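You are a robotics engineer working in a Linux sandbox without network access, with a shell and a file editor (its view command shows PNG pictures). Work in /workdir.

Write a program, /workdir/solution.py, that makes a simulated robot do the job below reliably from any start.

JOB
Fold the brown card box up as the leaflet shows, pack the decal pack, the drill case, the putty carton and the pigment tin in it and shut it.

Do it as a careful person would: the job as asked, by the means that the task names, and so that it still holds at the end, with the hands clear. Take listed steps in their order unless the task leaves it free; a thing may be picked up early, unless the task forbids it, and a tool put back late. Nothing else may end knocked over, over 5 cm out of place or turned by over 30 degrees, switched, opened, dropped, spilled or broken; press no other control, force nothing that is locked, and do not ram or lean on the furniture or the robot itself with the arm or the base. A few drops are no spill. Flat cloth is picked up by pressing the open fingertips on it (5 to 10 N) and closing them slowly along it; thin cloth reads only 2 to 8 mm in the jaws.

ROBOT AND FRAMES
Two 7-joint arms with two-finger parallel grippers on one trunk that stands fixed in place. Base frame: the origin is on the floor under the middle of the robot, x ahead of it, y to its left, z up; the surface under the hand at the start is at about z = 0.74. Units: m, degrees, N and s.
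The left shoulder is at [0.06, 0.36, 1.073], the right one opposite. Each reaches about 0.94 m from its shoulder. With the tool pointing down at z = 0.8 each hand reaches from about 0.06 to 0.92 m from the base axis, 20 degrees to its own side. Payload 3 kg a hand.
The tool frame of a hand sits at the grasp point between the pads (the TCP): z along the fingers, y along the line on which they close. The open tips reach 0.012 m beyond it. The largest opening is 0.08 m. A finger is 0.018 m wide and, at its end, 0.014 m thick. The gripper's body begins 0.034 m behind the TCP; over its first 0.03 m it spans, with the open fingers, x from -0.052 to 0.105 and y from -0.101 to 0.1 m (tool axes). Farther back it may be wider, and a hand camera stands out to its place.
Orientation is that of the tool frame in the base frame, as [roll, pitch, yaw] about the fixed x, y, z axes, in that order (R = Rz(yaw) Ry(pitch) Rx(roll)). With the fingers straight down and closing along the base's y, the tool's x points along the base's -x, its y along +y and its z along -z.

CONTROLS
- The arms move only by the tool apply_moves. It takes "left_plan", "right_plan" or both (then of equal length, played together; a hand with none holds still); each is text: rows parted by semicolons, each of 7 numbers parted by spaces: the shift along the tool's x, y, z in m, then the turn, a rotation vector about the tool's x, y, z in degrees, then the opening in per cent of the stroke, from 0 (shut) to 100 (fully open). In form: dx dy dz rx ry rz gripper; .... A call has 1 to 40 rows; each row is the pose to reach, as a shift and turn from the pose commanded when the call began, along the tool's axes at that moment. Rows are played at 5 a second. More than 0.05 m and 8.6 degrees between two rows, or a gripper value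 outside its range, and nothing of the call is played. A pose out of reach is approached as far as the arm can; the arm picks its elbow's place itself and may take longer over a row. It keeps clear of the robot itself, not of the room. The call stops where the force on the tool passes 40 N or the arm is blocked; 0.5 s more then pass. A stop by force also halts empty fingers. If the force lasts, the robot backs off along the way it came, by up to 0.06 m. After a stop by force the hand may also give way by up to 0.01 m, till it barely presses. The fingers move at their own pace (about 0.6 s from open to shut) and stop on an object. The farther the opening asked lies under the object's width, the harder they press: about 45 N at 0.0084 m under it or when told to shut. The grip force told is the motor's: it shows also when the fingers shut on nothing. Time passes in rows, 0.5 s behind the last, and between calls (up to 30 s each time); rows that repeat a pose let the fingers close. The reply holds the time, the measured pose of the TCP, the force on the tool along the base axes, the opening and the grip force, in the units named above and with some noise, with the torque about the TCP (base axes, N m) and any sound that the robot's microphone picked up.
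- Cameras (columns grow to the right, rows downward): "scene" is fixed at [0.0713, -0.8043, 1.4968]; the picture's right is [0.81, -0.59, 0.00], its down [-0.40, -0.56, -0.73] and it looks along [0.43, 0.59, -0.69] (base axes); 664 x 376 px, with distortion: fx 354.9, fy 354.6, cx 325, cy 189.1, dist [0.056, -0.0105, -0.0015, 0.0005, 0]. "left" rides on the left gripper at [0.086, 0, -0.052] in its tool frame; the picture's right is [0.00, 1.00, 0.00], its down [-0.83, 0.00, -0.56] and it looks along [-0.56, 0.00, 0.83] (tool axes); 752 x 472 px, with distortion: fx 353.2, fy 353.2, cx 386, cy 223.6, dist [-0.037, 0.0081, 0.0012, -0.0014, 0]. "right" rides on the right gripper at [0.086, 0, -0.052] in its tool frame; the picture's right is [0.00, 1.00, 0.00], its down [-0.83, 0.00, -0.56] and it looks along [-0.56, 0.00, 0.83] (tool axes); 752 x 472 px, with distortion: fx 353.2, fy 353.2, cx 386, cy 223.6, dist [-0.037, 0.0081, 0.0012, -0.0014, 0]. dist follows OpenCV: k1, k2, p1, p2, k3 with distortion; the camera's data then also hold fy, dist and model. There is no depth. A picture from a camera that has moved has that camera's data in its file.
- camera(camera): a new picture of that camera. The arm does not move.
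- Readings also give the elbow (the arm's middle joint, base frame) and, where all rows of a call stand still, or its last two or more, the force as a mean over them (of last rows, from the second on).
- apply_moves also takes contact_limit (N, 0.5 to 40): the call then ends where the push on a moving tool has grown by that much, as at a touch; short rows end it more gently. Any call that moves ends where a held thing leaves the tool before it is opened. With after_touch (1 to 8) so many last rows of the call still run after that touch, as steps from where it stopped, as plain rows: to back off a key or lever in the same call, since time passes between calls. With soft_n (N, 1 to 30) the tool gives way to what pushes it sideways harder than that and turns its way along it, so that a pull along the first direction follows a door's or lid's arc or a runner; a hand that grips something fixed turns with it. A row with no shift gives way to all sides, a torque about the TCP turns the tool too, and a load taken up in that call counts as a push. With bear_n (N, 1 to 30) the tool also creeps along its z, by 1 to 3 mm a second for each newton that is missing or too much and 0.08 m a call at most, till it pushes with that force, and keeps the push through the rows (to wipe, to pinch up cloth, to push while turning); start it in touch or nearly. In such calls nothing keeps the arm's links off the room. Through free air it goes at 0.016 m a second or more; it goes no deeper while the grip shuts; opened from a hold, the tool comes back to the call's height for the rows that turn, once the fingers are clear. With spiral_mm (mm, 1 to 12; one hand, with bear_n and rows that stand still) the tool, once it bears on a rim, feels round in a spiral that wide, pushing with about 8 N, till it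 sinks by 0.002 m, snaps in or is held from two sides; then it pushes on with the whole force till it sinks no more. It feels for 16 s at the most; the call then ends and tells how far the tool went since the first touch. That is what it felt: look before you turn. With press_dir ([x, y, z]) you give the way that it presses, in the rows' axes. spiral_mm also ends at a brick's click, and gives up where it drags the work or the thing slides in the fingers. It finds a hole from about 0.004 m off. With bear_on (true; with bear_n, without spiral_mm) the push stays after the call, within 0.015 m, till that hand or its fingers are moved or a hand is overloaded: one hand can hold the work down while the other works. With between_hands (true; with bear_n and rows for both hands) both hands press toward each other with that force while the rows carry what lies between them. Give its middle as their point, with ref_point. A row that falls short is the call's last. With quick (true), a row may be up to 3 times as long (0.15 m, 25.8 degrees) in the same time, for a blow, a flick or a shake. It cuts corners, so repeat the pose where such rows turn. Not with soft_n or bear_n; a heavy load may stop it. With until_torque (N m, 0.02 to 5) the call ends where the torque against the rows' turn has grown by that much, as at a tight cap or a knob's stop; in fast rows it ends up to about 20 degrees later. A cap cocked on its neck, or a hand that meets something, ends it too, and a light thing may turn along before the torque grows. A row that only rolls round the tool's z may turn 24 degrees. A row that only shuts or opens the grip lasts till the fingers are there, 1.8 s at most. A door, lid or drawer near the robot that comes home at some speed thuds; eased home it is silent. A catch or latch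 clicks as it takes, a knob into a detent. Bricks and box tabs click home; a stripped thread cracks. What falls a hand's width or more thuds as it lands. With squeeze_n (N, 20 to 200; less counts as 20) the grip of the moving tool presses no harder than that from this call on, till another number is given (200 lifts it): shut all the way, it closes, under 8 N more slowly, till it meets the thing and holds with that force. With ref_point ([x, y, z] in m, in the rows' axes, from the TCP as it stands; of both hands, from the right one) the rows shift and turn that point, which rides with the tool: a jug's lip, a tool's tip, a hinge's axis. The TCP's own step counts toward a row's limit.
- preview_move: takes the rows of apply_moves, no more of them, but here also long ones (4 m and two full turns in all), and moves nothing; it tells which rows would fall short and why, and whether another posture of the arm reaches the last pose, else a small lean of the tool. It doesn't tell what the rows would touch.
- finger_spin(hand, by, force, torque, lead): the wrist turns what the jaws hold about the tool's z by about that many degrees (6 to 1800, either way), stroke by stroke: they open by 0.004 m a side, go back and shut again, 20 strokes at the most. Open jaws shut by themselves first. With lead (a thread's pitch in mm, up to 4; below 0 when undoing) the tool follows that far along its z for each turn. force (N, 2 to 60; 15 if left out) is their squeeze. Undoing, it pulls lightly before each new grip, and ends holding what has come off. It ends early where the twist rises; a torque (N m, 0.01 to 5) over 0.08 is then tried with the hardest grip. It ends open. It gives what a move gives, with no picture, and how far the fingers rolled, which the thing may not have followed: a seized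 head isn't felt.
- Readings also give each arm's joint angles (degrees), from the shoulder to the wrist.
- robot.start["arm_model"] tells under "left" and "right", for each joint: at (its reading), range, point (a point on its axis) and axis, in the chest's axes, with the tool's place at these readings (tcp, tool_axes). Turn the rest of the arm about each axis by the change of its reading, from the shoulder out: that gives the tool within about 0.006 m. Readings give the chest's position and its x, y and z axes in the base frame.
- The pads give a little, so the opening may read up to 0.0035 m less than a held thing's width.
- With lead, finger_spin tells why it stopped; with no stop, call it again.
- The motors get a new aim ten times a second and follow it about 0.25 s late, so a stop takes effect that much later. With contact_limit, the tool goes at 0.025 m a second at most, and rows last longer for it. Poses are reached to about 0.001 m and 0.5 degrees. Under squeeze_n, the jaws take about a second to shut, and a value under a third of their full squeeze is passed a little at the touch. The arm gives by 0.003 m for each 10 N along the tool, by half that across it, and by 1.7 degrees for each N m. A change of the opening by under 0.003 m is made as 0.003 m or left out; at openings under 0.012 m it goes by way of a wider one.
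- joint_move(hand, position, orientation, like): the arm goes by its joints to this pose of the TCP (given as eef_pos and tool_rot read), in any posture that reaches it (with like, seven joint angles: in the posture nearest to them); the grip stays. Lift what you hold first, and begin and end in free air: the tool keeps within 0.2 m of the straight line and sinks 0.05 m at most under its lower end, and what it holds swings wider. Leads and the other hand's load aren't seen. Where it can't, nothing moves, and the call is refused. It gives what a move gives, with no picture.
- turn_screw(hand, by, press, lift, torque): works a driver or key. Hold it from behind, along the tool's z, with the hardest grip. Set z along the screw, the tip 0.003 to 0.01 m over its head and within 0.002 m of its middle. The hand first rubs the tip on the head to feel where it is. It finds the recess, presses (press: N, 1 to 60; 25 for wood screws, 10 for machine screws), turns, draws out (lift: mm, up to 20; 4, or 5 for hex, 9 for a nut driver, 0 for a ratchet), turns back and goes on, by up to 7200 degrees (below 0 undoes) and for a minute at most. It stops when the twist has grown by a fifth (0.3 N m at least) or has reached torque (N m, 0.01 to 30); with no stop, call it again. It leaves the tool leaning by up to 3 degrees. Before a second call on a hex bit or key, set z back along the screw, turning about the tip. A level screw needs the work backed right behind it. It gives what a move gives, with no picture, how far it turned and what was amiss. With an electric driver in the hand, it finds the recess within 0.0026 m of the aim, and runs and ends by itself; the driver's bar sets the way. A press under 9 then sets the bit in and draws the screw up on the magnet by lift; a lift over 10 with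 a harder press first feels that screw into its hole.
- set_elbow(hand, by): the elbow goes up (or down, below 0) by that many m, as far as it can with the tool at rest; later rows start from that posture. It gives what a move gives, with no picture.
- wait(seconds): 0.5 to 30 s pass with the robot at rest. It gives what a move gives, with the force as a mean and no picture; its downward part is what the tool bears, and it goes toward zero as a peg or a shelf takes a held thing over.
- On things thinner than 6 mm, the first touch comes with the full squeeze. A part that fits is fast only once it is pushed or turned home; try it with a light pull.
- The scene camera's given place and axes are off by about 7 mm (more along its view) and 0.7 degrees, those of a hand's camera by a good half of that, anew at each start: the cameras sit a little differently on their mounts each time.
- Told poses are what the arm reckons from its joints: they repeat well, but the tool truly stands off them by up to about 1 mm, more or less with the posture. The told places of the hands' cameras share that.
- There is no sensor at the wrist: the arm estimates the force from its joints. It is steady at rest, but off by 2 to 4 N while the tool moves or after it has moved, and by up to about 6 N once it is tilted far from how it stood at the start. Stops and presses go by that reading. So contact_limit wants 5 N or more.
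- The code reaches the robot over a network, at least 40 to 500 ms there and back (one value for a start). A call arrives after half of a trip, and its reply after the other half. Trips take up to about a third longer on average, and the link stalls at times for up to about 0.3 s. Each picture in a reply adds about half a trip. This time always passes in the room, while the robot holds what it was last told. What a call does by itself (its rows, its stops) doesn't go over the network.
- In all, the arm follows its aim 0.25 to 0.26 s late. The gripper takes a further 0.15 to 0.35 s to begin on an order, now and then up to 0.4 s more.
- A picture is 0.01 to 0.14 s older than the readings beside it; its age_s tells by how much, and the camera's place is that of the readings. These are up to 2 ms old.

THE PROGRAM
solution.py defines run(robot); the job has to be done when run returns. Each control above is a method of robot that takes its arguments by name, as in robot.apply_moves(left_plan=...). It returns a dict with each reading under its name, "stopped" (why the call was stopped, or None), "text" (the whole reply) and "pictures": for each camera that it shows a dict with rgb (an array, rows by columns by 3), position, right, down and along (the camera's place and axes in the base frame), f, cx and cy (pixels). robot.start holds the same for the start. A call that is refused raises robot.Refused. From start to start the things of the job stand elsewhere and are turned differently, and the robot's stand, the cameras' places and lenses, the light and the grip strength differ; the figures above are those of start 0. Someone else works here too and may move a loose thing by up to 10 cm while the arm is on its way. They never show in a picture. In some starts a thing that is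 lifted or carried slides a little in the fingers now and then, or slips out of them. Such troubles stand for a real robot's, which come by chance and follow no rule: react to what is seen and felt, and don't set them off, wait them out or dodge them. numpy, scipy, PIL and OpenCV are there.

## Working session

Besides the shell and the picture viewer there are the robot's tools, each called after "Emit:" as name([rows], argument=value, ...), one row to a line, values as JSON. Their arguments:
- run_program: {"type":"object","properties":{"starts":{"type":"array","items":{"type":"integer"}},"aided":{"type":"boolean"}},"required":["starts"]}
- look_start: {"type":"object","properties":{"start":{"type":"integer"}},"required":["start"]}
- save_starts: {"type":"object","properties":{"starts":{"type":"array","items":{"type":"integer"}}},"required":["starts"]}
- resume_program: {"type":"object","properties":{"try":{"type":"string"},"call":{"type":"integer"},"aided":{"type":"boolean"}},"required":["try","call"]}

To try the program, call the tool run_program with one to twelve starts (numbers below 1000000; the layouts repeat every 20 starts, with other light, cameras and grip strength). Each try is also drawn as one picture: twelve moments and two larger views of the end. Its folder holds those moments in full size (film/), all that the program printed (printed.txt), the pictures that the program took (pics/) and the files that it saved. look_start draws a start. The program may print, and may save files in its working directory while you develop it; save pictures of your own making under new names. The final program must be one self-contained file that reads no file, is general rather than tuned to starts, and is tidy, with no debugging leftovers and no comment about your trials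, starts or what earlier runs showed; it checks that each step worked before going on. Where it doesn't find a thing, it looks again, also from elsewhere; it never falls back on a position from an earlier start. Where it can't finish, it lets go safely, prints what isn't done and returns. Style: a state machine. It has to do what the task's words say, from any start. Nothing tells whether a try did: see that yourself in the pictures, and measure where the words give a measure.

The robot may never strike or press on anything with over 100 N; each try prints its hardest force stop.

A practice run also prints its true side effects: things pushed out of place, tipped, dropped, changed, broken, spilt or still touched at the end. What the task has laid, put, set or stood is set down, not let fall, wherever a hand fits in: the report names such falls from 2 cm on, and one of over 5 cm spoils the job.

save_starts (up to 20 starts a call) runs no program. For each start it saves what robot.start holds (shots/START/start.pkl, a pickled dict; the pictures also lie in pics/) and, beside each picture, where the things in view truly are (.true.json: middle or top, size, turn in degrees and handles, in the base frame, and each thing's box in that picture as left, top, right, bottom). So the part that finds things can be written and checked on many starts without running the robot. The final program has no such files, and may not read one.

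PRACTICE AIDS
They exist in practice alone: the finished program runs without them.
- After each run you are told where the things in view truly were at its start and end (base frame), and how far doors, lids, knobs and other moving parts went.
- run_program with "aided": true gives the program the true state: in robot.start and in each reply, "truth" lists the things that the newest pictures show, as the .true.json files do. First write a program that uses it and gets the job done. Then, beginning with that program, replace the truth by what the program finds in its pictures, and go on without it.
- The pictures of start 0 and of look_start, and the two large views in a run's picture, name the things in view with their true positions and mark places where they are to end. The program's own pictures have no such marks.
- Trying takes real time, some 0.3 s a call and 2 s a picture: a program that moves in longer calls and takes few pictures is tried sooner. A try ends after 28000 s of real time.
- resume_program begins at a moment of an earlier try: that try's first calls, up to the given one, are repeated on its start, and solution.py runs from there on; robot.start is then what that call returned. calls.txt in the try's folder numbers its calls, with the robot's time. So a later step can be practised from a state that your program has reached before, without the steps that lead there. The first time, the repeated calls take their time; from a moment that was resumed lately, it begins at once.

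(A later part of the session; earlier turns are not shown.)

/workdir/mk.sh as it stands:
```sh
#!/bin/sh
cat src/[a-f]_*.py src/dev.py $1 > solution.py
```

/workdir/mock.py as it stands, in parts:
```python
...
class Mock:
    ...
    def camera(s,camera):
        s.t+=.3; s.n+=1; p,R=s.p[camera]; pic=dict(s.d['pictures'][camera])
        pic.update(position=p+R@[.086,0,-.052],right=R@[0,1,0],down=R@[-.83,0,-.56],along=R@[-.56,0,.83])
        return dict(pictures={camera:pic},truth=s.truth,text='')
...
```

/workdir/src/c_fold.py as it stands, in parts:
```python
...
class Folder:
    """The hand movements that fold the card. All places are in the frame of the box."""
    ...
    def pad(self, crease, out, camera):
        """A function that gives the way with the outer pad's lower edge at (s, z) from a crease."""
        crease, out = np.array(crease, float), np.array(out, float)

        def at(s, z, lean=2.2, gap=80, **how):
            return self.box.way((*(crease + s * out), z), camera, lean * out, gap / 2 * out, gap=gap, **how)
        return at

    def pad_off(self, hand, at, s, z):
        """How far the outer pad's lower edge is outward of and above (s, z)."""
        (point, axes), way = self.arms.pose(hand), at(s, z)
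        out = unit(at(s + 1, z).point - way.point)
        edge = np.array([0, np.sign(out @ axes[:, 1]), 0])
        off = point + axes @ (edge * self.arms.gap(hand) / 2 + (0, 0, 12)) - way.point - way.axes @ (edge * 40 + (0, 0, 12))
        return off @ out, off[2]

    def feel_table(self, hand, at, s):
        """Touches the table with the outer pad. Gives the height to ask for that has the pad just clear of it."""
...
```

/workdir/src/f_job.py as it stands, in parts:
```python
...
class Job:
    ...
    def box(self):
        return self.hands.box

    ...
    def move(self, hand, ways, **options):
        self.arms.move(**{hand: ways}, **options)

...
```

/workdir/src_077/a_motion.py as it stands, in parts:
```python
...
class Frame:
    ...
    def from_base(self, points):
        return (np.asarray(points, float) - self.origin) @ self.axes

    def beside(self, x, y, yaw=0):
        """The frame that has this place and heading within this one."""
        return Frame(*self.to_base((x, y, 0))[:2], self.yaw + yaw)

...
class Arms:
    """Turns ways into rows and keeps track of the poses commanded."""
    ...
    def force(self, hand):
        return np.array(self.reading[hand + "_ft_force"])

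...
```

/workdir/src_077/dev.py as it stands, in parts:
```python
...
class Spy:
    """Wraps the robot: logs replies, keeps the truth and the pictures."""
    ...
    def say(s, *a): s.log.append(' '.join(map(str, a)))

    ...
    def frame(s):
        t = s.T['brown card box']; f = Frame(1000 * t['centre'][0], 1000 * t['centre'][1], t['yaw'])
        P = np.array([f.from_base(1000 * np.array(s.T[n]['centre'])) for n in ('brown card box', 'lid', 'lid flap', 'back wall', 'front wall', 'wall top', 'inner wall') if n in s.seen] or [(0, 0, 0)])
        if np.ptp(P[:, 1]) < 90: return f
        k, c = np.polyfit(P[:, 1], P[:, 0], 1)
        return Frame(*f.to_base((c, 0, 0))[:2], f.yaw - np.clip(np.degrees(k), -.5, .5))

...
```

```bash
cd /workdir && grep -m1 -B2 "== fold \[('front wall" runs/084_start73/log.txt | cut -c1-100; grep -m1 -B2 "== fold \[('front wall" runs/084_start70/log.txt | cut -c1-100; grep -h -A1 ' lag .* table' runs/07[0-9]*/log.txt runs/08*/log.txt | grep -v '^--' | paste - - | sed 's/r\[[^]]*\] g80 F\[[^]]*\]//g; s/#[0-9]* [0-9]*s//g; s/ g80//g' | cut -c1-130 | sort -k4 | uniq | head -40
cat > e29.py <<'E'

OFF = (0, 0, 0)
def run(robot):
    spy = Spy(robot); arms = Arms(spy); h = Folder(arms)
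    spy.camera(camera='left'); spy.camera(camera='right')
    h.box = spy.frame().beside(*OFF); h.note('start')
    def note(tag):
        spy.say(tag, np.array(h.pad_off('left', at, 0, 0)), h.box.axes.T @ arms.force('left'), h.box.axes.T @ arms.force('right'), [spy.T.get(n, {}).get('now') for n in ('lid', 'back wall', 'front wall', 'wall top', 'inner wall')], h.box.from_base(spy.frame().origin)[1].round(1))
    try:
        at = h.pad((0, -71.5), (0, -1), (1, 0))
        clear = h.feel_table("left", at, 119); note('clear')
        h.move(left=[at(102.5, clear, step=2.8)]); note('push')
        for s, z in ((102, 2.5), (101.2, 8), (99.5, 16), (96.5, 25), (92, 35), (86.5, 42)):
            h.move(left=[at(s, clear + z)]); note((s, z))
    except Trouble as e: spy.say('!!', e); h.note('trouble')
    finally: print('\n'.join(l[:150] for l in spy.log))
E
./mk.sh e29.py
```

```text
#98 271s pinched l[-87 -40 20] g15 F[0 0 1] ef-=163
#101 275s fold seen l[-41 -71 190] g80 F[1 1 0] ef-=96
== fold [('front wall', 0)] [ 487 -134  180]
#99 255s pinched l[-87 -40 20] g15 F[3 -1 2] ef-=163
#102 259s fold seen l[-41 -70 190] g80 F[0 -2 1] ef-=96 | box [-0.1 -0.5 -0. ] 
== fold [('front wall', 0)] [ 500 -161  184]
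 lag 0.1 table -0.5 l[166 -51 0] g0 F[-2 -3 6]	 pushed l[158 -51 0] g0 F[9 0 1] | box [1. 1.8 -0.1] 
 lag 0.5 table 0.0 l[-1 -150 2] F[0 0 7]	 lifted l[-2 -121 44] F[-1 -9 3]  T=28 I=19 | box [0.2 3.4 -0.1] 
 lag 1.0 table 0.0 r[-167 52 0] g0 F[2 0 10]	 pushed l[-21 -50 7] F[-2 5 31] r[-156 53 1] g0 F[-7 1 1] | box [0.9 -1.1 -0.1] 
 lag 0.7 table 0.1 r[-167 52 0] g0 F[5 1 11]	 pushed l[-22 -51 5] F[0 4 30] r[-156 52 0] g0 F[-6 3 0] | box [0.9 -1.2 -0.4] 
 lag 0.6 table 0.2 l[-22 -50 7] F[-6 4 30] r[-166 52 0] g0 F[3 0 10]	 pushed r[-155 53 1] g0 F[-9 0 -1] | box [1.3 -0.9 -0.3] 
 lag -0.3 table 0.2 r[166 51 0] g0 F[1 1 10]	 pushed r[156 52 1] g0 F[11 1 3]
 lag 0.7 table 0.3 	 ear up  eb-=64
 lag 0.3 table 0.3 l[0 -150 2] F[-1 -1 6]	 lifted l[-1 -127 37] F[0 -12 4]  T=22 I=18 | box [-0.4 3.1 -0.2] 
 lag -0.3 table 0.3 l[0 -151 2] F[1 0 6]	 lifted l[0 -118 45] F[0 -1 -1]  | box [0.1 3.9 -0.1] 
 lag 0.3 table 0.3 l[0 -151 2] F[3 1 7]	 lifted l[-1 -121 45] F[0 -7 2] r[0 199 5] g79 F[-1 6 20] T=32 I=18 | box [0.3 2.9 -0.2] 
 lag 0.2 table 0.3 l[1 -150 2] F[0 -1 8]	 lifted l[1 -124 37] F[-1 -2 0] F=2 T=34 B=2 | box [-0.1 0. -0. ] 4
 lag 0.6 table 0.3 r[-167 51 0] g0 F[4 0 8]	 pushed r[-157 52 2] g0 F[-8 0 -2]
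 lag 0.4 table 0.3 r[166 -51 0] g0 F[-2 0 9]	 pushed r[156 -52 2] g0 F[9 0 1]
 lag 0.6 table 0.3 r[167 52 0] g0 F[4 1 12]	   >> 14 ['stopped in row 4 (right hand): the force on the tool passed its limit at 40
 lag -0.0 table 0.4 	 ear up  eb-=56
 lag -0.4 table 0.5 	 ear up  eb-=63
 lag -0.6 table 0.5 	 ear up  eb-=65
 lag -0.3 table 0.6 	 ear up  eb+=63
 lag 0.5 table 0.6 	 ear up l[-1 -143 5] F[-3 -1 26]  eb+=57 | box [0.3 -1.9 -0.2] 
 lag -0.1 table 0.6 l[0 -150 2] F[2 -1 11]	 lifted l[0 -127 38] F[-1 -10 5]  T=22 I=16 | box [0.3 3. -0.2] 
 lag -0.2 table 0.7 	 ear up  eb+=59
 lag -0.0 table 0.7 	 ear up  eb+=64
 lag 0.0 table 0.7 	 ear up  eb+=65
 lag 0.3 table 0.7 	 ear up  eb-=66
 lag -0.0 table 0.7 l[-1 -151 2] F[2 -2 10]	 lifted l[0 -118 45] F[0 0 2]  T=2 | box [-0.6 2.5 -0.1] 
 lag 0.5 table 0.7 l[0 -150 2] F[3 2 11]	 lifted l[0 -118 47] F[-1 0 0] F=5 T=39 B=2
 lag 0.9 table 0.7 l[0 -152 2] F[1 0 11] F=1 T=34 I=4	 lifted l[0 -119 46] F[0 0 -2] F=14
 lag -1.1 table 0.7 l[166 -53 1] g0 F[0 -2 8]	 pushed l[157 -53 2] g0 F[10 -2 2]
 lag 0.7 table 0.8 l[0 -150 2] F[1 3 10]	 lifted l[0 -119 47] F[2 -5 3]  T=29 I=21 | box [3. 3.4 0. ] 
 lag 0.6 table 0.8 l[0 -151 2] F[-1 0 9] F=1	 lifted l[0 -118 47] F[0 -1 -1] F=14
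 lag 1.0 table 0.8 l[0 -151 2] F[0 -4 8]	 lifted l[0 -122 45] F[0 -9 3]  F=2 T=27 I=18 | box [0.8 2.7 -0. ] 
 lag 0.1 table 0.8 l[0 -151 3] F[1 -3 7]	 lifted l[-1 -122 45] F[-2 -9 3]  F=2 T=26 I=18 | box [-3.3 3. 0. ] 
 lag 0.3 table 0.8 l[0 -151 3] F[2 -1 8]	 lifted l[-1 -121 45] F[-1 -8 3]  T=29 I=20 | box [0.3 2.2 0.1] 
 lag 0.4 table 0.8 l[1 -151 2] F[0 -1 10]	 lifted l[0 -121 45] F[-1 -8 3]  F=2 T=27 I=19 | box [-0.4 3.9 -0.3] 
 lag -0.5 table 0.9 	 ear up  eb-=6 | box [1.3 -1.1 -0.3] 
 lag -0.6 table 0.9 	 ear up l[-1 -143 5] F[-3 -3 28]  | box [-1.3 -1.6 0.8] 
 lag 0.3 table 0.9 l[0 -151 2] F[2 -1 8]	 lifted l[-1 -129 38] F[1 -10 3]  T=20 I=17 | box [-0. 2. -0.] 
 lag 0.7 table 0.9 l[0 -151 3] F[0 -1 7]	 lifted l[-1 -122 45] F[-1 -10 1]  T=27 I=21 | box [0.1 2.3 0. ] 
 lag 0.3 table 0.9 l[0 -151 3] F[3 -1 9]	 lifted l[-1 -119 48] F[0 -6 1] r[0 199 5] g79 F[-3 4 23] F=3 T=32 I=18 | box [0.3 2.3 -0
 lag -0.1 table 0.9 l[1 -149 3] F[2 1 7] F=2	 lifted l[1 -117 48] F[0 1 -1] F=15
```

Emit:
resume_program(try="runs/084_start73", call=101, aided=true)

```text
start 73: the program ran to its end; ended at 294 s after 12 calls; force stops 0; side effects: swap box inner is still touched; swap box lid is still touched; picture: runs/085_start73/film.png
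truly, at the start (base frame, m): brown card box middle [0.528, -0.108, 0.741], turned -176.0 degrees; decal pack middle [0.511, 0.215, 0.756], turned -90.0 degrees; brown card box inside top [0.528, -0.11, 0.743], turned -176.0 degrees; drill case middle [0.451, 0.171, 0.756], turned -81.0 degrees; putty carton middle [0.58, 0.21, 0.757], turned -83.0 degrees; pigment tin middle [0.391, 0.232, 0.757], turned -86.0 degrees; box leaflet middle [0.838, -0.03, 0.873], turned -86.0 degrees; brown card box left side middle [0.646, -0.099, 0.741], turned to -0.0 degrees (shut 90.0, open 0.0); brown card box left back ear middle [0.653, -0.196, 0.741], turned to 0.0 degrees (shut 90.0, open 0.0); supplies board middle [0.488, 0.204, 0.744], turned -86.0 degrees; brown card box left front ear middle [0.638, -0.001, 0.741], turned to -0.0 degrees (shut 90.0, open 0.0); brown card box back wall middle [0.536, -0.206, 0.741], turned to -0.0 degrees (shut 90.0, open 0.0); brown card box left lid wing middle [0.65, -0.293, 0.741], turned to 0.0 degrees (shut 90.0, open 0.0); brown card box front wall middle [0.52, -0.01, 0.741], turned to -0.0 degrees (shut 90.0, open 0.0); brown card box lid middle [0.543, -0.299, 0.741], turned to 0.0 degrees (shut 90.0, open 0.0); brown card box wall top middle [0.518, 0.02, 0.741], turned to -0.0 degrees (shut 90.0, open 0.0)
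truly, at the end (base frame, m): brown card box middle [0.488, -0.137, 0.741], turned -180.0 degrees; decal pack middle [0.511, 0.215, 0.756], turned -90.0 degrees; brown card box inside top [0.488, -0.138, 0.743], turned -180.0 degrees; drill case middle [0.451, 0.171, 0.756], turned -81.0 degrees; pigment tin middle [0.391, 0.232, 0.757], turned -86.0 degrees; brown card box lid middle [0.488, -0.328, 0.741], turned to 0.0 degrees (shut 90.0, open 0.0); brown card box inner wall middle [0.487, 0.011, 0.766], turned to 17.5 degrees (shut 90.0, open 0.0); brown card box wall top middle [0.487, -0.009, 0.745], turned to 27.8 degrees (shut 90.0, open 0.0); brown card box front wall middle [0.488, -0.038, 0.743], turned to 2.3 degrees (shut 90.0, open 0.0); brown card box lid flap middle [0.488, -0.416, 0.742], turned to 0.4 degrees (shut 90.0, open 0.0); brown card box right front ear middle [0.423, -0.072, 0.77], turned to 96.1 degrees (shut 90.0, open 0.0); brown card box left front ear middle [0.552, -0.071, 0.77], turned to 96.0 degrees (shut 90.0, open 0.0); brown card box back wall middle [0.488, -0.235, 0.741], turned to -0.0 degrees (shut 90.0, open 0.0); brown card box right lid wing middle [0.381, -0.331, 0.741], turned to 0.1 degrees (shut 90.0, open 0.0); brown card box left lid wing middle [0.595, -0.331, 0.742], turned to 0.3 degrees (shut 90.0, open 0.0); brown card box left back ear middle [0.552, -0.203, 0.77], turned to 93.7 degrees (shut 90.0, open 0.0)
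truly, parts that move: brown card box left side turns from 90 (shut) to 0 (open) degrees: -0 at the start, -0 to 148.8 on the way, 86.7 at the end; brown card box left back ear turns from 90 (shut) to 0 (open) degrees: 0 at the start, -29.2 to 166.6 on the way, 93.7 at the end; brown card box left front ear turns from 90 (shut) to 0 (open) degrees: -0 at the start, -28.8 to 163.5 on the way, 96 at the end; brown card box back wall turns from 90 (shut) to 0 (open) degrees: -0 at the start, -0.3 to 0.1 on the way, -0 at the end; brown card box left lid wing turns from 90 (shut) to 0 (open) degrees: 0 at the start, 0 to 0.3 on the way, 0.3 at the end; brown card box front wall turns from 90 (shut) to 0 (open) degrees: -0 at the start, -0.2 to 3.6 on the way, 2.3 at the end; brown card box lid turns from 90 (shut) to 0 (open) degrees: 0 at the start, 0 to 0.1 on the way, 0 at the end; brown card box wall top turns from 90 (shut) to 0 (open) degrees: -0 at the start, -0.7 to 27.8 on the way, 27.8 at the end
#2 276s start l[-41 -70 190] g80 F[1 1 0] r[0 197 5] g80 F[-1 -3 17] S-=87 eb+=96 eb-=94 ef+=96 ef-=96 | box [0. 0. 0.] 
#4 283s lag 0.5 table 0.7 l[0 -152 2] g80 F[0 -2 7]
clear [120.7   0.8] [ 1.4 -0.4 -0.7] [-1.1 -3.1 17.3] [0.1, -0.1, 0.0, -0.1, 0.1] 0.0
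push [108.8   1.3] [ -1.9 -11.7   4.5] [-0.2  0.7 17. ] [0.1, -0.1, 0.0, 0.0, -0.0] 1.0
(102, 2.5) [108.3   2.1] [-0.8 -9.7  0.8] [ 0.   1.7 16.8] [0.1, -0.1, 0.3, 0.1, -0.0] 2.0
(101.2, 8) [107.6   9.1] [  0.2 -11.4  -0.2] [ 0.1  2.5 16.9] [0.1, -0.1, 2.3, 1.9, 1.6] 2.0
(99.5, 16) [106.   16.8] [ -3.2 -10.9  -0.1] [-0.1  2.9 16.1] [0.0, -0.0, 2.7, 5.7, 5.4] 2.0
(96.5, 25) [102.7  26.5] [  0.8 -12.1   2.9] [-0.1  3.7 15.8] [0.0, -0.0, 2.6, 11.1, 10.8] 3.0
(92, 35) [97.3 37.3] [-1.  -9.8  3.9] [-0.1  3.7 15.9] [0.0, -0.0, 3.6, 17.4, 15.1] 3.0
(86.5, 42) [90.5 44.7] [-0.9 -7.3  2.4] [ 0.2  3.7 16.5] [0.0, -0.0, 2.5, 27.4, 17.5] 3.0
```

```bash
cd /workdir && wc -l src/*.py && cat src/a_motion.py
```

```text
  199 src/a_motion.py
  173 src/b_view.py
  421 src/c_fold.py
  100 src/d_plan.py
   71 src/dev.py
  182 src/e_card.py
  141 src/e_item.py
  107 src/e_look.py
  341 src/f_job.py
 1735 total
import re
from collections import Counter, namedtuple
from itertools import product

import cv2
import numpy as np
from scipy.ndimage import distance_transform_edt, gaussian_filter1d, map_coordinates
from scipy.spatial.transform import Rotation

HANDS = ("left", "right")
OTHER = {"left": "right", "right": "left"}
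SHOULDERS = {"left": np.array([60, 360]), "right": np.array([60, -360])}
TABLE = 740.0                   # all lengths are in mm, all angles in degrees


class Trouble(Exception):
    """A step did not work."""


def unit(v):
    v = np.asarray(v, float)
    return v / np.linalg.norm(v)


def cos(a):
    return np.cos(np.radians(a))


def sin(a):
    return np.sin(np.radians(a))


def turn(vector):
    """The rotation matrix of a rotation vector."""
    return Rotation.from_rotvec(np.asarray(vector, float), degrees=True).as_matrix()


def turn_of(matrix):
    return Rotation.from_matrix(matrix).as_rotvec(degrees=True)


def wrap(angle, period=360.0):
    return (angle + period / 2) % period - period / 2


class Way:
    """A pose of the TCP to pass, with the opening, the length of the rows to it and a pause."""

    def __init__(self, point, axes, gap=None, step=45.0, rest=0):
        self.point, self.axes, self.gap, self.step, self.rest = point, axes, gap, step, rest


class Frame:
    """A place and a heading on the table top."""

    def __init__(self, x, y, yaw):
        self.x, self.y, self.yaw = x, y, yaw
        self.origin = np.array([x, y, TABLE])
        self.axes = turn((0, 0, yaw))

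    def to_base(self, points):
        return self.origin + np.asarray(points, float) @ self.axes.T

    def from_base(self, points):
        return (np.asarray(points, float) - self.origin) @ self.axes

    def beside(self, x, y, yaw=0):
        """The frame that has this place and heading within this one."""
        return Frame(*self.to_base((x, y, 0))[:2], self.yaw + yaw)

    def near(self, other, distance):
        return np.linalg.norm(self.origin - other.origin) < distance

    def way(self, point, camera, lean=(0, 0), off=(0, 0), **how):
        """The way that brings a spot of the fingertips' plane to a point of this frame.

        camera: the side that the hand's camera is on; lean: how far the hand leans toward x and y;
        off: the spot, from the middle between the tips.
        """
        x = unit((camera[0], camera[1], 0))
        z = np.array([0, 0, -1.0])
        tilt = turn((-lean[1], lean[0], 0))
        tcp = np.asarray(point, float) + tilt @ (-off[0], -off[1], 12)
        return Way(self.to_base(tcp), self.axes @ tilt @ np.stack([x, np.cross(z, x), z], 1), **how)


class Arms:
    """Turns ways into rows and keeps track of the poses commanded."""

    def __init__(self, robot):
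        self.robot = robot
        self.reading = robot.start
        self.aim = {hand: self.pose(hand) for hand in HANDS}
        self.asked = {hand: min(80.0, self.gap(hand)) for hand in HANDS}
        self.heard = ""

    def pose(self, hand):
        angles = self.reading[hand + "_tool_rot"]
        return (1000 * np.array(self.reading[hand + "_eef_pos"]),
                Rotation.from_euler("xyz", angles, degrees=True).as_matrix())

    def tip(self, hand):
        point, axes = self.pose(hand)
        return point + 12 * axes[:, 2]

    def gap(self, hand):
        return 1000 * self.reading[hand + "_finger_gap"]

    def force(self, hand):
        return np.array(self.reading[hand + "_ft_force"])

    def rows(self, hand, ways):
        point, axes = self.aim[hand]
        gap, rows = self.asked[hand], []
        for way in ways:
            gap = gap if way.gap is None else way.gap
            swing = turn_of(axes.T @ way.axes)
            n = max(1, int(np.ceil(max(np.linalg.norm(way.point - point) / way.step,
                                       np.linalg.norm(swing) / 8.3) - 1e-6)))
            rows += [(point + (way.point - point) * k / n, axes @ turn(swing * k / n), gap)
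                     for k in range(1, n + 1)]
            rows += rows[-1:] * way.rest
            point, axes = way.point, way.axes
        return rows

    def plan(self, hand, rows):
        point, axes = self.aim[hand]
        return ";".join("%.5f %.5f %.5f %.3f %.3f %.3f %.1f"
                        % (*(axes.T @ (p - point) / 1000), *turn_of(axes.T @ r), gap / 0.8)
                        for p, r, gap in rows)

    def move(self, left=(), right=(), carrying=False, roughly=False, **options):
        """Plays the ways of one hand or of both; raises Trouble where they are cut short.

        Card that slides out from between the fingers also ends a call; the rest is then played.
        roughly: a hand in free air that comes as near as its arm can is near enough.
        """
        rows = {hand: self.rows(hand, ways) for hand, ways in zip(HANDS, (left, right)) if ways}
        self.heard = ""
        while any(rows.values()):
            count = min(40, max(map(len, rows.values())))
            part = {hand: (rows[hand] + (rows[hand][-1:] or [self.at(hand)]) * count)[:count] for hand in rows}
            self.reading = self.robot.apply_moves(
                **{hand + "_plan": self.plan(hand, part[hand]) for hand in part}, **options)
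            self.heard += self.reading["text"]
            stop = self.reading["stopped"] or ("out of reach" in self.reading["text"] and "out of reach")
            if stop:
                row = re.search(r"row (\d+).*left the tool", stop)
                done = min(count, int(row.group(1))) if row else count
                rest = {hand: self.at(hand) for hand in HANDS} | {hand: part[hand][done - 1] for hand in part}
                self.asked = {hand: rest[hand][2] for hand in HANDS}
                self.settle(*(HANDS if self.reading["stopped"] else part))
                if roughly and not self.reading["stopped"]:
                    return
                if carrying or not row:
                    raise Trouble("a move ended early (%s)" % stop.split(";")[0])
                rows = {hand: self.rows(hand, [Way(*rest[hand], step=4)]) + rows.get(hand, [])[done:] for hand in HANDS}
                continue
            for hand in part:
                self.aim[hand], self.asked[hand] = part[hand][-1][:2], part[hand][-1][2]
                rows[hand] = rows[hand][count:]

    def at(self, hand):
        return (*self.aim[hand], self.asked[hand])

    def settle(self, *hands):
        """Takes the measured poses of free hands as the commanded ones."""
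        for hand in hands:
            self.aim[hand] = self.pose(hand)

    def shifted(self, hand, by, **how):
        point, axes = self.aim[hand]
        return Way(point + np.asarray(by, float), axes, **how)

    def giving(self, hand, point):
        """How far the aim has to lie past a point for each newton of a push straight down on it."""
        back = SHOULDERS[hand] - point[:2]
        return np.r_[0.4 * unit(back), -1] * (0.27 + np.linalg.norm(back) / 2800)

    def untwist(self, hand):
        """Unwinds a shoulder or takes back an elbow that has wandered inward, the hand being high and in free air."""
        (point, axes), outward = self.pose(hand), 1 if hand == "left" else -1
        ahead = unit((point - 210 * axes[:, 2])[:2] - SHOULDERS[hand])
        elbow = 1000 * np.array(self.reading[hand + "_elbow"][:2]) - SHOULDERS[hand]
        angles = self.reading[hand + "_joint angles"]
        if outward * (ahead[1] * elbow[0] - ahead[0] * elbow[1]) < 45 and abs(angles[2]) < 32:
            return
        heading = np.degrees(np.arctan2(-outward * ahead[1], ahead[0]))
        roll = wrap(heading - np.degrees(np.arctan2(outward * axes[1, 0], -axes[0, 0])) + 45) - 45
        try:
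            self.reading = self.robot.joint_move(
                hand=hand, position=list(self.reading[hand + "_eef_pos"]), orientation=list(self.reading[hand + "_tool_rot"]),
                like=[float(angle) for angle in (heading, 15, 0, angles[3], 0, 40, roll)])
        except self.robot.Refused:
            return
        self.settle(hand)

    def wait(self, seconds):
        self.reading = self.robot.wait(seconds=seconds)
```

```bash
cd /workdir && sed -n 1,420p src/c_fold.py
```

```text
OUTWARD = {"left": -1, "right": 1}      # each hand's side of the box, along the box's y


def end_of(hand, yaw):
    """The end of the box that lies on this hand's side: -1 for the front, 1 for the lid."""
    return OUTWARD[hand] * (1 if cos(yaw) < 0 else -1)


class Folder:
    """The hand movements that fold the card. All places are in the frame of the box."""

    def __init__(self, arms):
        self.arms = arms
        self.move = arms.move
        self.box = None
        self.gripped = None     # where the left hand reckons the box to be while it grips the front wall

    # Holding and sliding the flat card

    def watch(self, hand, out, x=0, height=190, lean=-8):
        """The way from which a hand's camera looks at the box from that hand's end."""
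        end = end_of(hand, self.box.yaw)
        return self.box.way((x, end * out, height), (0, end), (0, lean * end), gap=80, rest=1)

    def hold(self, hand, x, out, lean, force):
        """Sets both open fingertips on the card and bears on it."""
        def at(height, push=0, **how):
            way = self.box.way((x, end * out, height), (0, end), (0, end * lean), (0, end * 9), gap=80, **how)
            way.point += push * self.arms.giving(hand, way.point)
            return way

        end, push = end_of(hand, self.box.yaw), force - 3
        self.move(**{hand: [at(70), at(22), at(6, step=8)]})
        idle = self.arms.force(hand)[2]
        self.move(**{hand: [at(2, step=1.4), at(3, push, step=3.2)]})
        for _ in range(3):
            missing = force - (self.arms.force(hand)[2] - idle)
            if abs(missing) < 4:
                return
            push += np.clip(missing, -10, 8)
            self.move(**{hand: [at(3, push, step=1.5)]})
        raise Trouble("the %s hand does not bear on the card" % hand)

    def let_go(self, hand):
        """The ways that take a hand off the card and up."""
        rise = TABLE + 90 - self.arms.aim[hand][0][2]
        return [self.arms.shifted(hand, (0, 0, 18), step=9), self.arms.shifted(hand, (0, 0, rise))] if rise > 18 else []

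    def slide(self, hand, side, path):
        """Grips a side wall that stands and takes the card through these frames by it; a big turn takes two grips."""
        def at(frame, height, gap, **how):
            return frame.way((side * 92, 0, height), (0, camera), gap=gap, **how)

        easy = np.array([-1, -OUTWARD[hand], 0])
        for part in np.array_split(path, 1 + (abs(path[-1].yaw - self.box.yaw) > 90)):
            camera = np.sign(part[len(part) // 2].axes[:, 1] @ easy)
            over = at(self.box, 110, 50)
            via = [Way(over.point, Frame(0, 0, 0).way((0, 0, 0), easy).axes)] * int(len(part) < len(path))
            self.move(**{hand: via + [over, at(self.box, 28, 50, step=25), at(self.box, 28, 0, rest=2)]}, squeeze_n=40)
            self.note('handle')
            if not 1.0 < self.arms.gap(hand) < 6:
                raise Trouble("the side wall is not in the fingers")
            self.move(**{hand: [at(frame, 30, 0) for frame in (self.box, *part)] + [at(part[-1], 28, 0, rest=1)]}, carrying=True)
            self.box = part[-1]
            self.note('slid')
            self.move(**{hand: [at(self.box, 28, 30, rest=1), at(self.box, 110, 30)]}, squeeze_n=200)

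    # Getting a flat panel up by its edge

    def pad(self, crease, out, camera):
        """A function that gives the way with the outer pad's lower edge at (s, z) from a crease."""
        crease, out = np.array(crease, float), np.array(out, float)

        def at(s, z, lean=2.2, gap=80, **how):
            return self.box.way((*(crease + s * out), z), camera, lean * out, gap / 2 * out, gap=gap, **how)
        return at

    def pad_off(self, hand, at, s, z):
        """How far the outer pad's lower edge is outward of and above (s, z)."""
        (point, axes), way = self.arms.pose(hand), at(s, z)
        out = unit(at(s + 1, z).point - way.point)
        edge = np.array([0, np.sign(out @ axes[:, 1]), 0])
        off = point + axes @ (edge * self.arms.gap(hand) / 2 + (0, 0, 12)) - way.point - way.axes @ (edge * 40 + (0, 0, 12))
        return off @ out, off[2]

    def feel_table(self, hand, at, s):
        """Touches the table with the outer pad. Gives the height to ask for that has the pad just clear of it."""
        self.move(**{hand: [at(s, 90), at(s, 16), at(s, 4, 3, step=6)]})
        lag = self.pad_off(hand, at, s, 4)[1]
        self.move(**{hand: [at(s, -2.8 - lag, 3, step=1.8)]})
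        table = max(self.pad_off(hand, at, s, 0)[1], -0.8)
        self.note('lag %.1f table %.1f' % (lag, table))
        if table > 2.6:
            raise Trouble("the pad came down on something")
        self.move(**{hand: [at(s, table + 0.6 - lag)]})
        return table + 0.6 - lag

    def side_crease(self, hand, side):
        """Gives a flat side wall a first bend: the back of a finger bears against its edge and lifts it."""
        def at(s, z, y=55, **how):
            return self.box.way((side * (91.5 + s), end * y, z), (0, end), (-2.5 * side, 0), (-14 * side, 0), gap=0, **how)

        end = end_of(hand, self.box.yaw)
        self.move(**{hand: [at(47, 150, 130, rest=1), at(47, 70, 130), at(47, 25), at(47, 7, step=6)]}, squeeze_n=200)
        lag = self.arms.tip(hand)[2] - TABLE - 7.6
        self.move(**{hand: [at(47, -lag, step=1.8)]})
        top = self.arms.tip(hand)[2] - TABLE - 0.6
        self.note('lag %.1f top %.1f' % (lag, top))
        if top > 14 or self.arms.gap(hand) > 3:
            raise Trouble("the fingers came down on something")
        low = min(top, 4.2) - 2.7 - lag
        self.move(**{hand: [at(47, low + 6), at(60, low + 6, step=7), at(60, low, step=3), at(47.5, low, step=2.6)]})
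        self.note('pushed')
        self.move(**{hand: [at(53 * cos(a) - 5.5 - a / 9, low + 53 * sin(a)) for a in (2, 5, 9, 14, 20, 27, 34, 41)]})
        self.note('up')
        self.move(**{hand: [at(48, 36), at(64, 40), at(64, 70, 130), at(40, 130, 130)]})
        self.note('rest')

    @staticmethod
    def swing(at, angle):
        """The way of a pad that has pushed a side wall up to this angle."""
        lean = np.interp(angle, (10, 23, 60, 125), (2.2, 5, 5, 14))
        if angle <= 90:
            return at(53 * cos(angle) + 1.5 * sin(angle) - np.interp(angle, (25, 60), (5, 3)), min(53 * sin(angle) - 7, 40.5), lean)
        return at(39 * cos(angle) - 1.5 * sin(angle), 1.5 + 39 * sin(angle) + 2.5 * cos(angle), lean)

    # The leaflet's steps 2 to 5: the tray

    def side_wall(self, hand, side, angle):
        """Folds a side wall that stands at this angle far over, so that it springs back to upright."""
        end = end_of(hand, self.box.yaw)
        at = self.pad((side * 91.5, end * 25), (side, 0), (0, end))
        low = np.clip(53 * sin(min(angle, 90)) - 9, 3, 17)
        self.move(**{hand: [at(63, 90), at(63, 25), at(61, low, step=12), at(50, low, step=6)]
                     + [self.swing(at, a) for a in (16, 23, 32, 41, 50, 60, 70, 80, 90, 102, 114, 125) if 53 * sin(a) > low + 7]})
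        idle = self.arms.force(hand)
        for s, z in ((-29, 29), (-33, 24), (-36, 19.5), (-38, 15)):
            self.move(**{hand: [at(s, z, 14, step=3)]})
            self.note('over')
            if np.linalg.norm(self.arms.force(hand) - idle) > 20:
                break
        self.arms.wait(4)
        self.note('held')
        self.move(**{hand: [at(-30, 30, 14), at(-12, 42, 12), at(16, 42, 6), at(16, 80)]})

    def ear(self, hand, side):
        """Sweeps an ear round with the inner finger and pinches it toward its side wall."""
        end = OUTWARD[hand]

        def at(x, y, z, gap, **how):
            return self.box.way((side * x, end * y, z), (0, end), gap=gap, **how)

        def on_ear(angle, z, off=1.5, **how):
            out = np.array([side * cos(np.clip(angle + 8, 33, 90)), end * sin(np.clip(angle + 8, 33, 90))])
            corner = (side * (91.5 - 46 * sin(angle) + off * cos(angle)), end * (68.3 + 46 * cos(angle) + off * sin(angle)), z)
            return self.box.way(corner, out, out * np.interp(angle, (50, 90), (5, 0)),
                                14 * side * end * np.array([-out[1], out[0]]) - 9 * out, gap=0, **how)

        ways = [on_ear(0, 80, 30), on_ear(0, 15, 28), on_ear(0, 15, step=9)]
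        ways += [on_ear(angle, np.interp(angle, (50, 90), (15, 20))) for angle in np.linspace(8.2, 90, 11)]
        ways += [at(78, 82, 20, 0), at(84, 82, 20, 48, rest=3), at(84, 70, 20, 48, step=6), at(78, 68, 20, 40, rest=1),
                 at(78, 50, 20, 40, step=9), at(78, 42, 20, 40, step=8), at(82, 40, 20, 15), at(87, 40, 20, 15)]
        self.move(**{hand: ways})
        self.arms.wait(3)
        self.note('pinched')
        self.move(**{hand: [at(85, 40, 20, 34), at(79, 40, 20, 34, rest=1), at(79, 40, 80, 34, step=20)]})

    def front(self, s, z, gap, lean=0, off=0, box=None, **how):
        """The left hand's way with a spot of its fingertips s outside the front crease; lean and off count outward."""
        return (box or self.box).way((0, -71.5 - s, z), (1, 0), (0, -lean), (0, -off), gap=gap, **how)

    def raise_edge(self):
        """Gives the flat inner wall a first bend: the outer pad bears against its edge and lifts it."""
        at = self.pad((0, -71.5), (0, -1), (1, 0))
        clear = self.feel_table("left", at, 119)
        self.move(left=[at(102.5, clear, step=2.8)]
                  + [at(s, clear + z) for s, z in ((102, 2.5), (101.2, 8), (99.5, 16), (96.5, 25), (92, 35), (86.5, 42))])
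        self.note('lifted')
        self.move(left=[at(116, 42, step=15)])

    def front_wall(self, angle, slope):
        """Pushes the inner wall up, grips it, swings the front wall up by it and rolls it over once.

        angle, slope: how steeply the front wall and the inner wall stand to begin with.
        The pad's arcs widen as they go: that draws the bend into the crease next to the front wall.
        """
        def on_wall(front, slope, reach, lean, gap, off=0, out=0, up=0, **how):
            return self.front(53.3 * cos(front) + reach * cos(slope) + out, 1.5 + 53.3 * sin(front) + reach * sin(slope) + up,
                              gap, lean, off, **how)

        def pushing(slope, reach, back=0, up=0, **how):
            lean = np.interp(slope, (30, 70), (2.2, 10))
            return on_wall(angle, slope, reach, lean, 80, 40, back - 3.5 - 11 * sin(lean), up - 11 * cos(lean), **how)

        if slope < 12:
            self.raise_edge()
            angle, slope = 0, 14
        else:
            slope = min(slope, 70)
            self.move(left=[pushing(slope, 56, 14, 80)])
        self.move(left=[pushing(slope, 56, 14, step=15), pushing(slope, 56, step=6)]
                  + [pushing(*pose) for pose in np.linspace((slope, 56), (82, 61), 11)[1:]])
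        self.note('pushed')
        self.move(left=[on_wall(angle, 80, 27, 10, gap, gap / 2, 3, step=12) for gap in range(80, 10, -10)]
                  + [on_wall(angle, 80, 27, 10, 12, 6, 3, rest=1), on_wall(angle, 80, 27, 10, 0, rest=3)])
        self.note('gripped')
        if not 1.0 < self.arms.gap("left") < 6:
            raise Trouble("the inner wall is not in the fingers")
        self.move(left=[on_wall(front, slope, 28, 90 - slope, 0) for front, slope in np.linspace((angle, 80), (92, 112), 9)[1:]])
        self.arms.wait(1.5)
        self.note('swung')
        self.move(left=[on_wall(90, 112, 28, lean, 50, off) for lean, off in ((-22, 0), (-15, 3), (-7, 13), (0, 24))]
                  + [on_wall(90, slope, reach, 0, 50, 25) for slope, reach in np.linspace((124, 29), (194, 42), 8)])
        self.arms.wait(2.5)
        self.note('rolled')
        self.move(left=[self.front(s, z, 50, 0, 25, step=15) for s, z in ((-32, 72), (-13, 98), (40, 115))])

    def inner_wall(self, slope):
        """Rolls the inner wall down inside, pinches it to the front wall and presses its tabs home. Gives the clicks heard."""
        way = self.front
        if slope < 128:
            self.move(left=[way(72, 115, 46), way(72, 84, 46)]
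                      + [way(s, z, 46, step=14) for s, z in ((38, 85), (13, 79), (-4, 68))]
                      + [way(-11, 56, 46, step=8), way(-16, 44, 52, step=7)])
        else:
            self.move(left=[way(62, 90, 56, 32, 28), way(58, 33, 56, 32, 28, step=25), way(30, 36, 56, 32, 28, step=14),
                            way(4, 42, 56, 32, 28, step=9), way(4, 41, 48, 15, 24), way(6, 38, 49, 0, 24.5)])
        self.note('over')
        self.move(left=[way(-16, 32, 54, step=7), way(-14, 22, 50, step=5)])
        for gap in (42, 32, 32):
            # As the hand leans outward, the inner pad lifts the wall, whose tabs drag on the floor.
            self.move(left=[way(-gap / 4.5, 14, gap, -3, step=5, rest=2), way(-7, 14, 0, -3), way(-4.5, 14, 0, -2),
                            way(-3.6, 14, 0, -1), way(-3.6, 14, 0, 8, rest=2), way(-3.6, 14, 0, rest=2)], squeeze_n=200)
            self.note('shut')
            if self.arms.gap("left") < 11.5:
                break
        clicks = self.arms.heard.count("click")
        self.move(left=[way(-3.6, 14, 0, rest=4), way(-3.6, 10, 0, step=1)], squeeze_n=20)
        clicks += self.arms.heard.count("click")
        for height in np.arange(6.5, -4, -1.6):
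            self.note('more')
            if clicks >= 2 or self.arms.force("left")[2] > 30:
                break
            self.move(left=[way(-3.6, height, 0, step=1)])
            clicks += self.arms.heard.count("click")
        gap = 30 if clicks else 80
        self.move(left=[way(-3.6, 12, 0, step=3), way(-3.6, 14, gap, rest=3), way(-3.6, 100, gap, step=25)], squeeze_n=200)
        return clicks

    # Steps 6 and 7: the lid

    def tray(self, pitch=0, **how):
        """The left hand's way that holds the front wall, the tray tipped forward on its front edge."""
        return self.front(1.5 - 5.1 * cos(pitch) + 36 * sin(pitch), 5.1 * sin(pitch) + 36 * cos(pitch), 0, pitch,
                          box=self.gripped, **how)

    def shift_tray(self, place, watching):
        """Slides the tray to a new place, while the right hand goes along to where it watches from."""
        self.box = self.gripped = place
        self.move(left=[self.tray(step=14)], right=[watching("right")])

    def grip_tray(self):
        self.gripped = self.box
        self.move(left=[self.front(-3.6, 90, 36), self.front(-3.6, 36, 36, step=20), self.tray(rest=1)], squeeze_n=60)
        self.note('tray')
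        if not 6 < self.arms.gap("left") < 13:
            raise Trouble("the front wall is not in the fingers")

    def lid_panel(self, crease, out, camera, flat):
        """Folds a wing or the flap: the outer finger gets under it, then the inner one holds the lid down.

        flat: it is pressed flat and so stays upright; else it keeps the spring that holds the lid shut.
        """
        crease, out = np.array(crease, float), np.array(out, float)

        def at(gap, lean, z=-3 if flat else 4.5, **how):
            return self.box.way((*(crease - 60 * out), z), camera, -lean * out, -(gap / 2 + 14) * out, gap=gap, **how)

        def hook(s, z, lean=20, **how):
            return self.box.way((*(crease + s * out), z), camera, lean * out, 40 * out, gap=80, **how)

        def top(s, z, lean, **how):
            return self.box.way((*(crease + s * out), z), camera, -lean * out, 13 * out, gap=26, **how)

        self.move(left=[self.tray(8, step=2)], right=[hook(50, 55), hook(50, 25), hook(50, 7, step=7), hook(29, 7, step=8)])
        self.move(left=[self.tray(0, step=1.2)], right=[hook(31, 5.5, 14), hook(33, 4, 7), hook(34, 3, 1), at(80, 1, step=3)])
        over = [at(gap, np.interp(gap, (26, 34, 42, 50, 60, 72), (22, 23, 20, 14, 7, 2))) for gap in np.linspace(76.4, 26, 15)]
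        if flat:
            self.move(right=over + [top(-22, 15, 14), top(-24, 12, 7), top(-28, 1, 2, step=3)])
            self.arms.wait(3)
            self.note('held')
            self.move(right=[top(-26, 20, 2, step=7), top(-20, 70, 0, step=14)])
        else:
            self.move(right=over[:9] + [at(44, 18.5, rest=2)])
            self.note('held')
            self.move(right=[at(54, 11), at(66, 5), at(78, 2, rest=1), at(78, 0, 70, step=16)])

    def wing(self, side):
        self.lid_panel((side * 87, 215), (side, 0), (0, 1), flat=True)

    def flap(self):
        self.lid_panel((0, 257), (0, 1), (1, 0), flat=False)

    def behind(self, y, z, lean=45, **how):
        """The right hand's way that leans out behind the lid, the lower edge of its fingertips at (y, z)."""
        return self.box.way((0, y, z), (0, 1), (0, lean), (0, -9), gap=30, **how)

    @staticmethod
    def lid_spot(wall, lid, reach, off):
        """The spot reach along the lid and off its middle plane, for the angles of the back wall and the lid."""
        whole = wall + lid
        return (0, 71.5 + 53.5 * cos(wall) + reach * cos(whole) + off * sin(whole),
                1.5 + 53.5 * sin(wall) + reach * sin(whole) - off * cos(whole))

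    def back_wall(self):
        """Tips the tray, gets under the lid and pushes the back wall upright."""
        def on_lid(wall, lid, reach):
            spot = self.lid_spot(wall, lid, reach, 1.5 + 9 * abs(sin(wall + lid + 45)))
            return self.box.way(spot, (0, 1), (0, 45), gap=30, step=20)

        self.move(right=[self.behind(300, 120, 20), self.behind(300, 70)])
        self.move(left=[self.tray(20, step=2.5)])
        self.move(right=[self.behind(208, 70, step=25)])
        self.move(left=[self.tray(0, step=2.5)])
        self.move(right=[on_lid(*pose) for pose in ((31, 19, 100), (42, 28, 100), (52, 36, 100), (60, 30, 65),
                                                    (70, 24, 35), (80, 20, 15), (91, 18, 8))])
        self.arms.wait(3)
        self.note('held')
        self.move(right=[self.behind(y, z, step=20) for y, z in ((110, 62), (150, 65), (230, 90))] + [self.behind(310, 120)])

    def free_tray(self):
        """Lets go of the front wall and presses on its top, so that the tabs sit deep again."""
        press = self.front(-3.6, 57, 0, -6, step=3, rest=3)
        press.point += 31 * self.arms.giving("left", press.point)
        self.move(left=[self.arms.shifted("left", (0, 0, 0), gap=36, rest=2), self.front(-3.6, 68, 36)], squeeze_n=200)
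        self.move(left=[self.front(-3.6, 68, 0, -6, rest=4), self.front(-3.6, 60, 0, -6), press])
        self.note('seated')
        self.move(left=[self.front(-3.6, 62, 0, -6, step=5), self.front(-3.6, 110, 0)])

    # Step 8: shutting

    def astride(self, wall, lid, reach, lean=45, **how):
        """The right hand's way with its front finger on the lid's outer face and its rear finger behind the back wall."""
        spot = self.lid_spot(wall, lid, reach, 1.5 + 7 * abs(sin(wall + lid + lean)))
        return self.box.way(spot, (1, 0), (0, lean), (0, -47), gap=80, **how)

    def ahead(self, y, z, off=0, **how):
        """The left hand's way that leans out over the front wall, its fingertips at (y, z)."""
        return self.box.way((0, y, z), (0, -1), (0, -38), (0, off), gap=50, **how)

    def on_flap(self, lid, flap, **how):
        _, y, z = self.lid_spot(90, lid, 132, 0)
        whole = 90 + lid + flap
        return self.ahead(y + 23 * cos(whole) + 1.5 * sin(whole), z + 23 * sin(whole) - 1.5 * cos(whole), 9, **how)

    def shut(self):
        """The right hand brings the lid over and backs the box; the left one steadies it, then tucks the flap in."""
        ahead, astride = self.ahead, self.astride
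        self.move(left=[ahead(-80, 110), ahead(-72, 72), ahead(-72, 59, step=5), ahead(-71, 49, step=2)],
                  right=[astride(34, 0, 210), astride(34, 0, 122), astride(38, 0, 122)])
        self.note('steady')
        self.move(right=[astride(*pose, step=20) for pose in ((45, 2, 118), (60, 6, 108), (75, 10, 96), (84, 20, 85),
                                                              (86, 35, 76), (87, 45, 72))])
        self.note('132')
        self.move(left=[ahead(-73, 59, step=4), ahead(-115, 62, step=16), ahead(-130, 150, step=30)])
        self.move(right=[astride(90, 60, 70, step=10)])
        self.note('150')
        self.move(left=[ahead(-76, 145), self.on_flap(60, 55, step=8)] + [self.on_flap(60, a) for a in (66, 77, 88, 98, 106, 112)])
        self.note('bent')
        self.move(left=[self.on_flap(lid, flap) for lid, flap in ((63, 112), (66, 112), (69, 112), (71, 110), (73, 110))],
                  right=[astride(90, *pose) for pose in ((63, 70.5, 43), (66, 71, 41), (69, 72, 38), (71, 72.5, 36), (73, 73, 35))])
        self.note('lowered')
        self.move(left=[ahead(-73, 68, step=3), ahead(-97, 72, step=10), ahead(-120, 110)])
        self.move(right=[astride(90, *pose, step=4) for pose in ((80, 78, 27), (92.5, 82, 16))])
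        self.arms.wait(2)
        self.note('shut')
        self.move(right=[self.arms.shifted("right", (0, 3, 10), step=3), self.arms.shifted("right", (0, 10, 90), step=25)])

    def press_lid(self):
        """Pushes the lid's front edge, and with it the flap, all the way down."""
        def at(z, **how):
            return self.box.way((0, -42, z), (0, -1), gap=50, **how)

        self.move(left=[at(110), at(72, step=15), at(50, step=3, rest=2)])
        self.note('pressed')
        self.move(left=[at(60, step=5), at(120)])

    # Packing. A grip is a frame with the TCP over its origin and the hand's camera toward its x.

    def take(self, grip, height, width, slack):
        """Grips a thing with the fingertips at this height and lifts it."""
        def at(z, **how):
            return grip.way((0, 0, z), (1, 0), **how)

        self.move(left=[at(110, gap=width + slack), at(height + 22), at(height + 14, step=8)])
        self.move(left=[at(height, step=4)], contact_limit=12)
        self.move(left=[at(height, gap=0)], squeeze_n=30)
        self.note('taken')
        if not min(width, 18) - 4 < self.arms.gap("left") < width + 3:
            raise Trouble("nothing of the right width is in the fingers")
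        self.move(left=[at(height + 14, step=7), at(100, step=25)], carrying=True)

    def set_down(self, grip, height):
        """Lowers the held thing till the fingertips are at this height or it touches down, and lets go of it."""
        def at(z, **how):
            return grip.way((0, 0, z), (1, 0), **how)

        self.move(left=[at(110, step=35), at(64, step=25)], carrying=True)
        try:
            self.move(left=[at(height, step=5)], carrying=True, contact_limit=15)
        except Trouble:
            if self.arms.tip("left")[2] > TABLE + height + 9:
                raise
        self.note('set')
        self.move(left=[self.arms.shifted("left", (0, 0, 0), gap=min(80, self.arms.gap("left") + 8.5), rest=1),
                        at(64, step=20), at(130)], squeeze_n=200)

    def note(self, tag):
```

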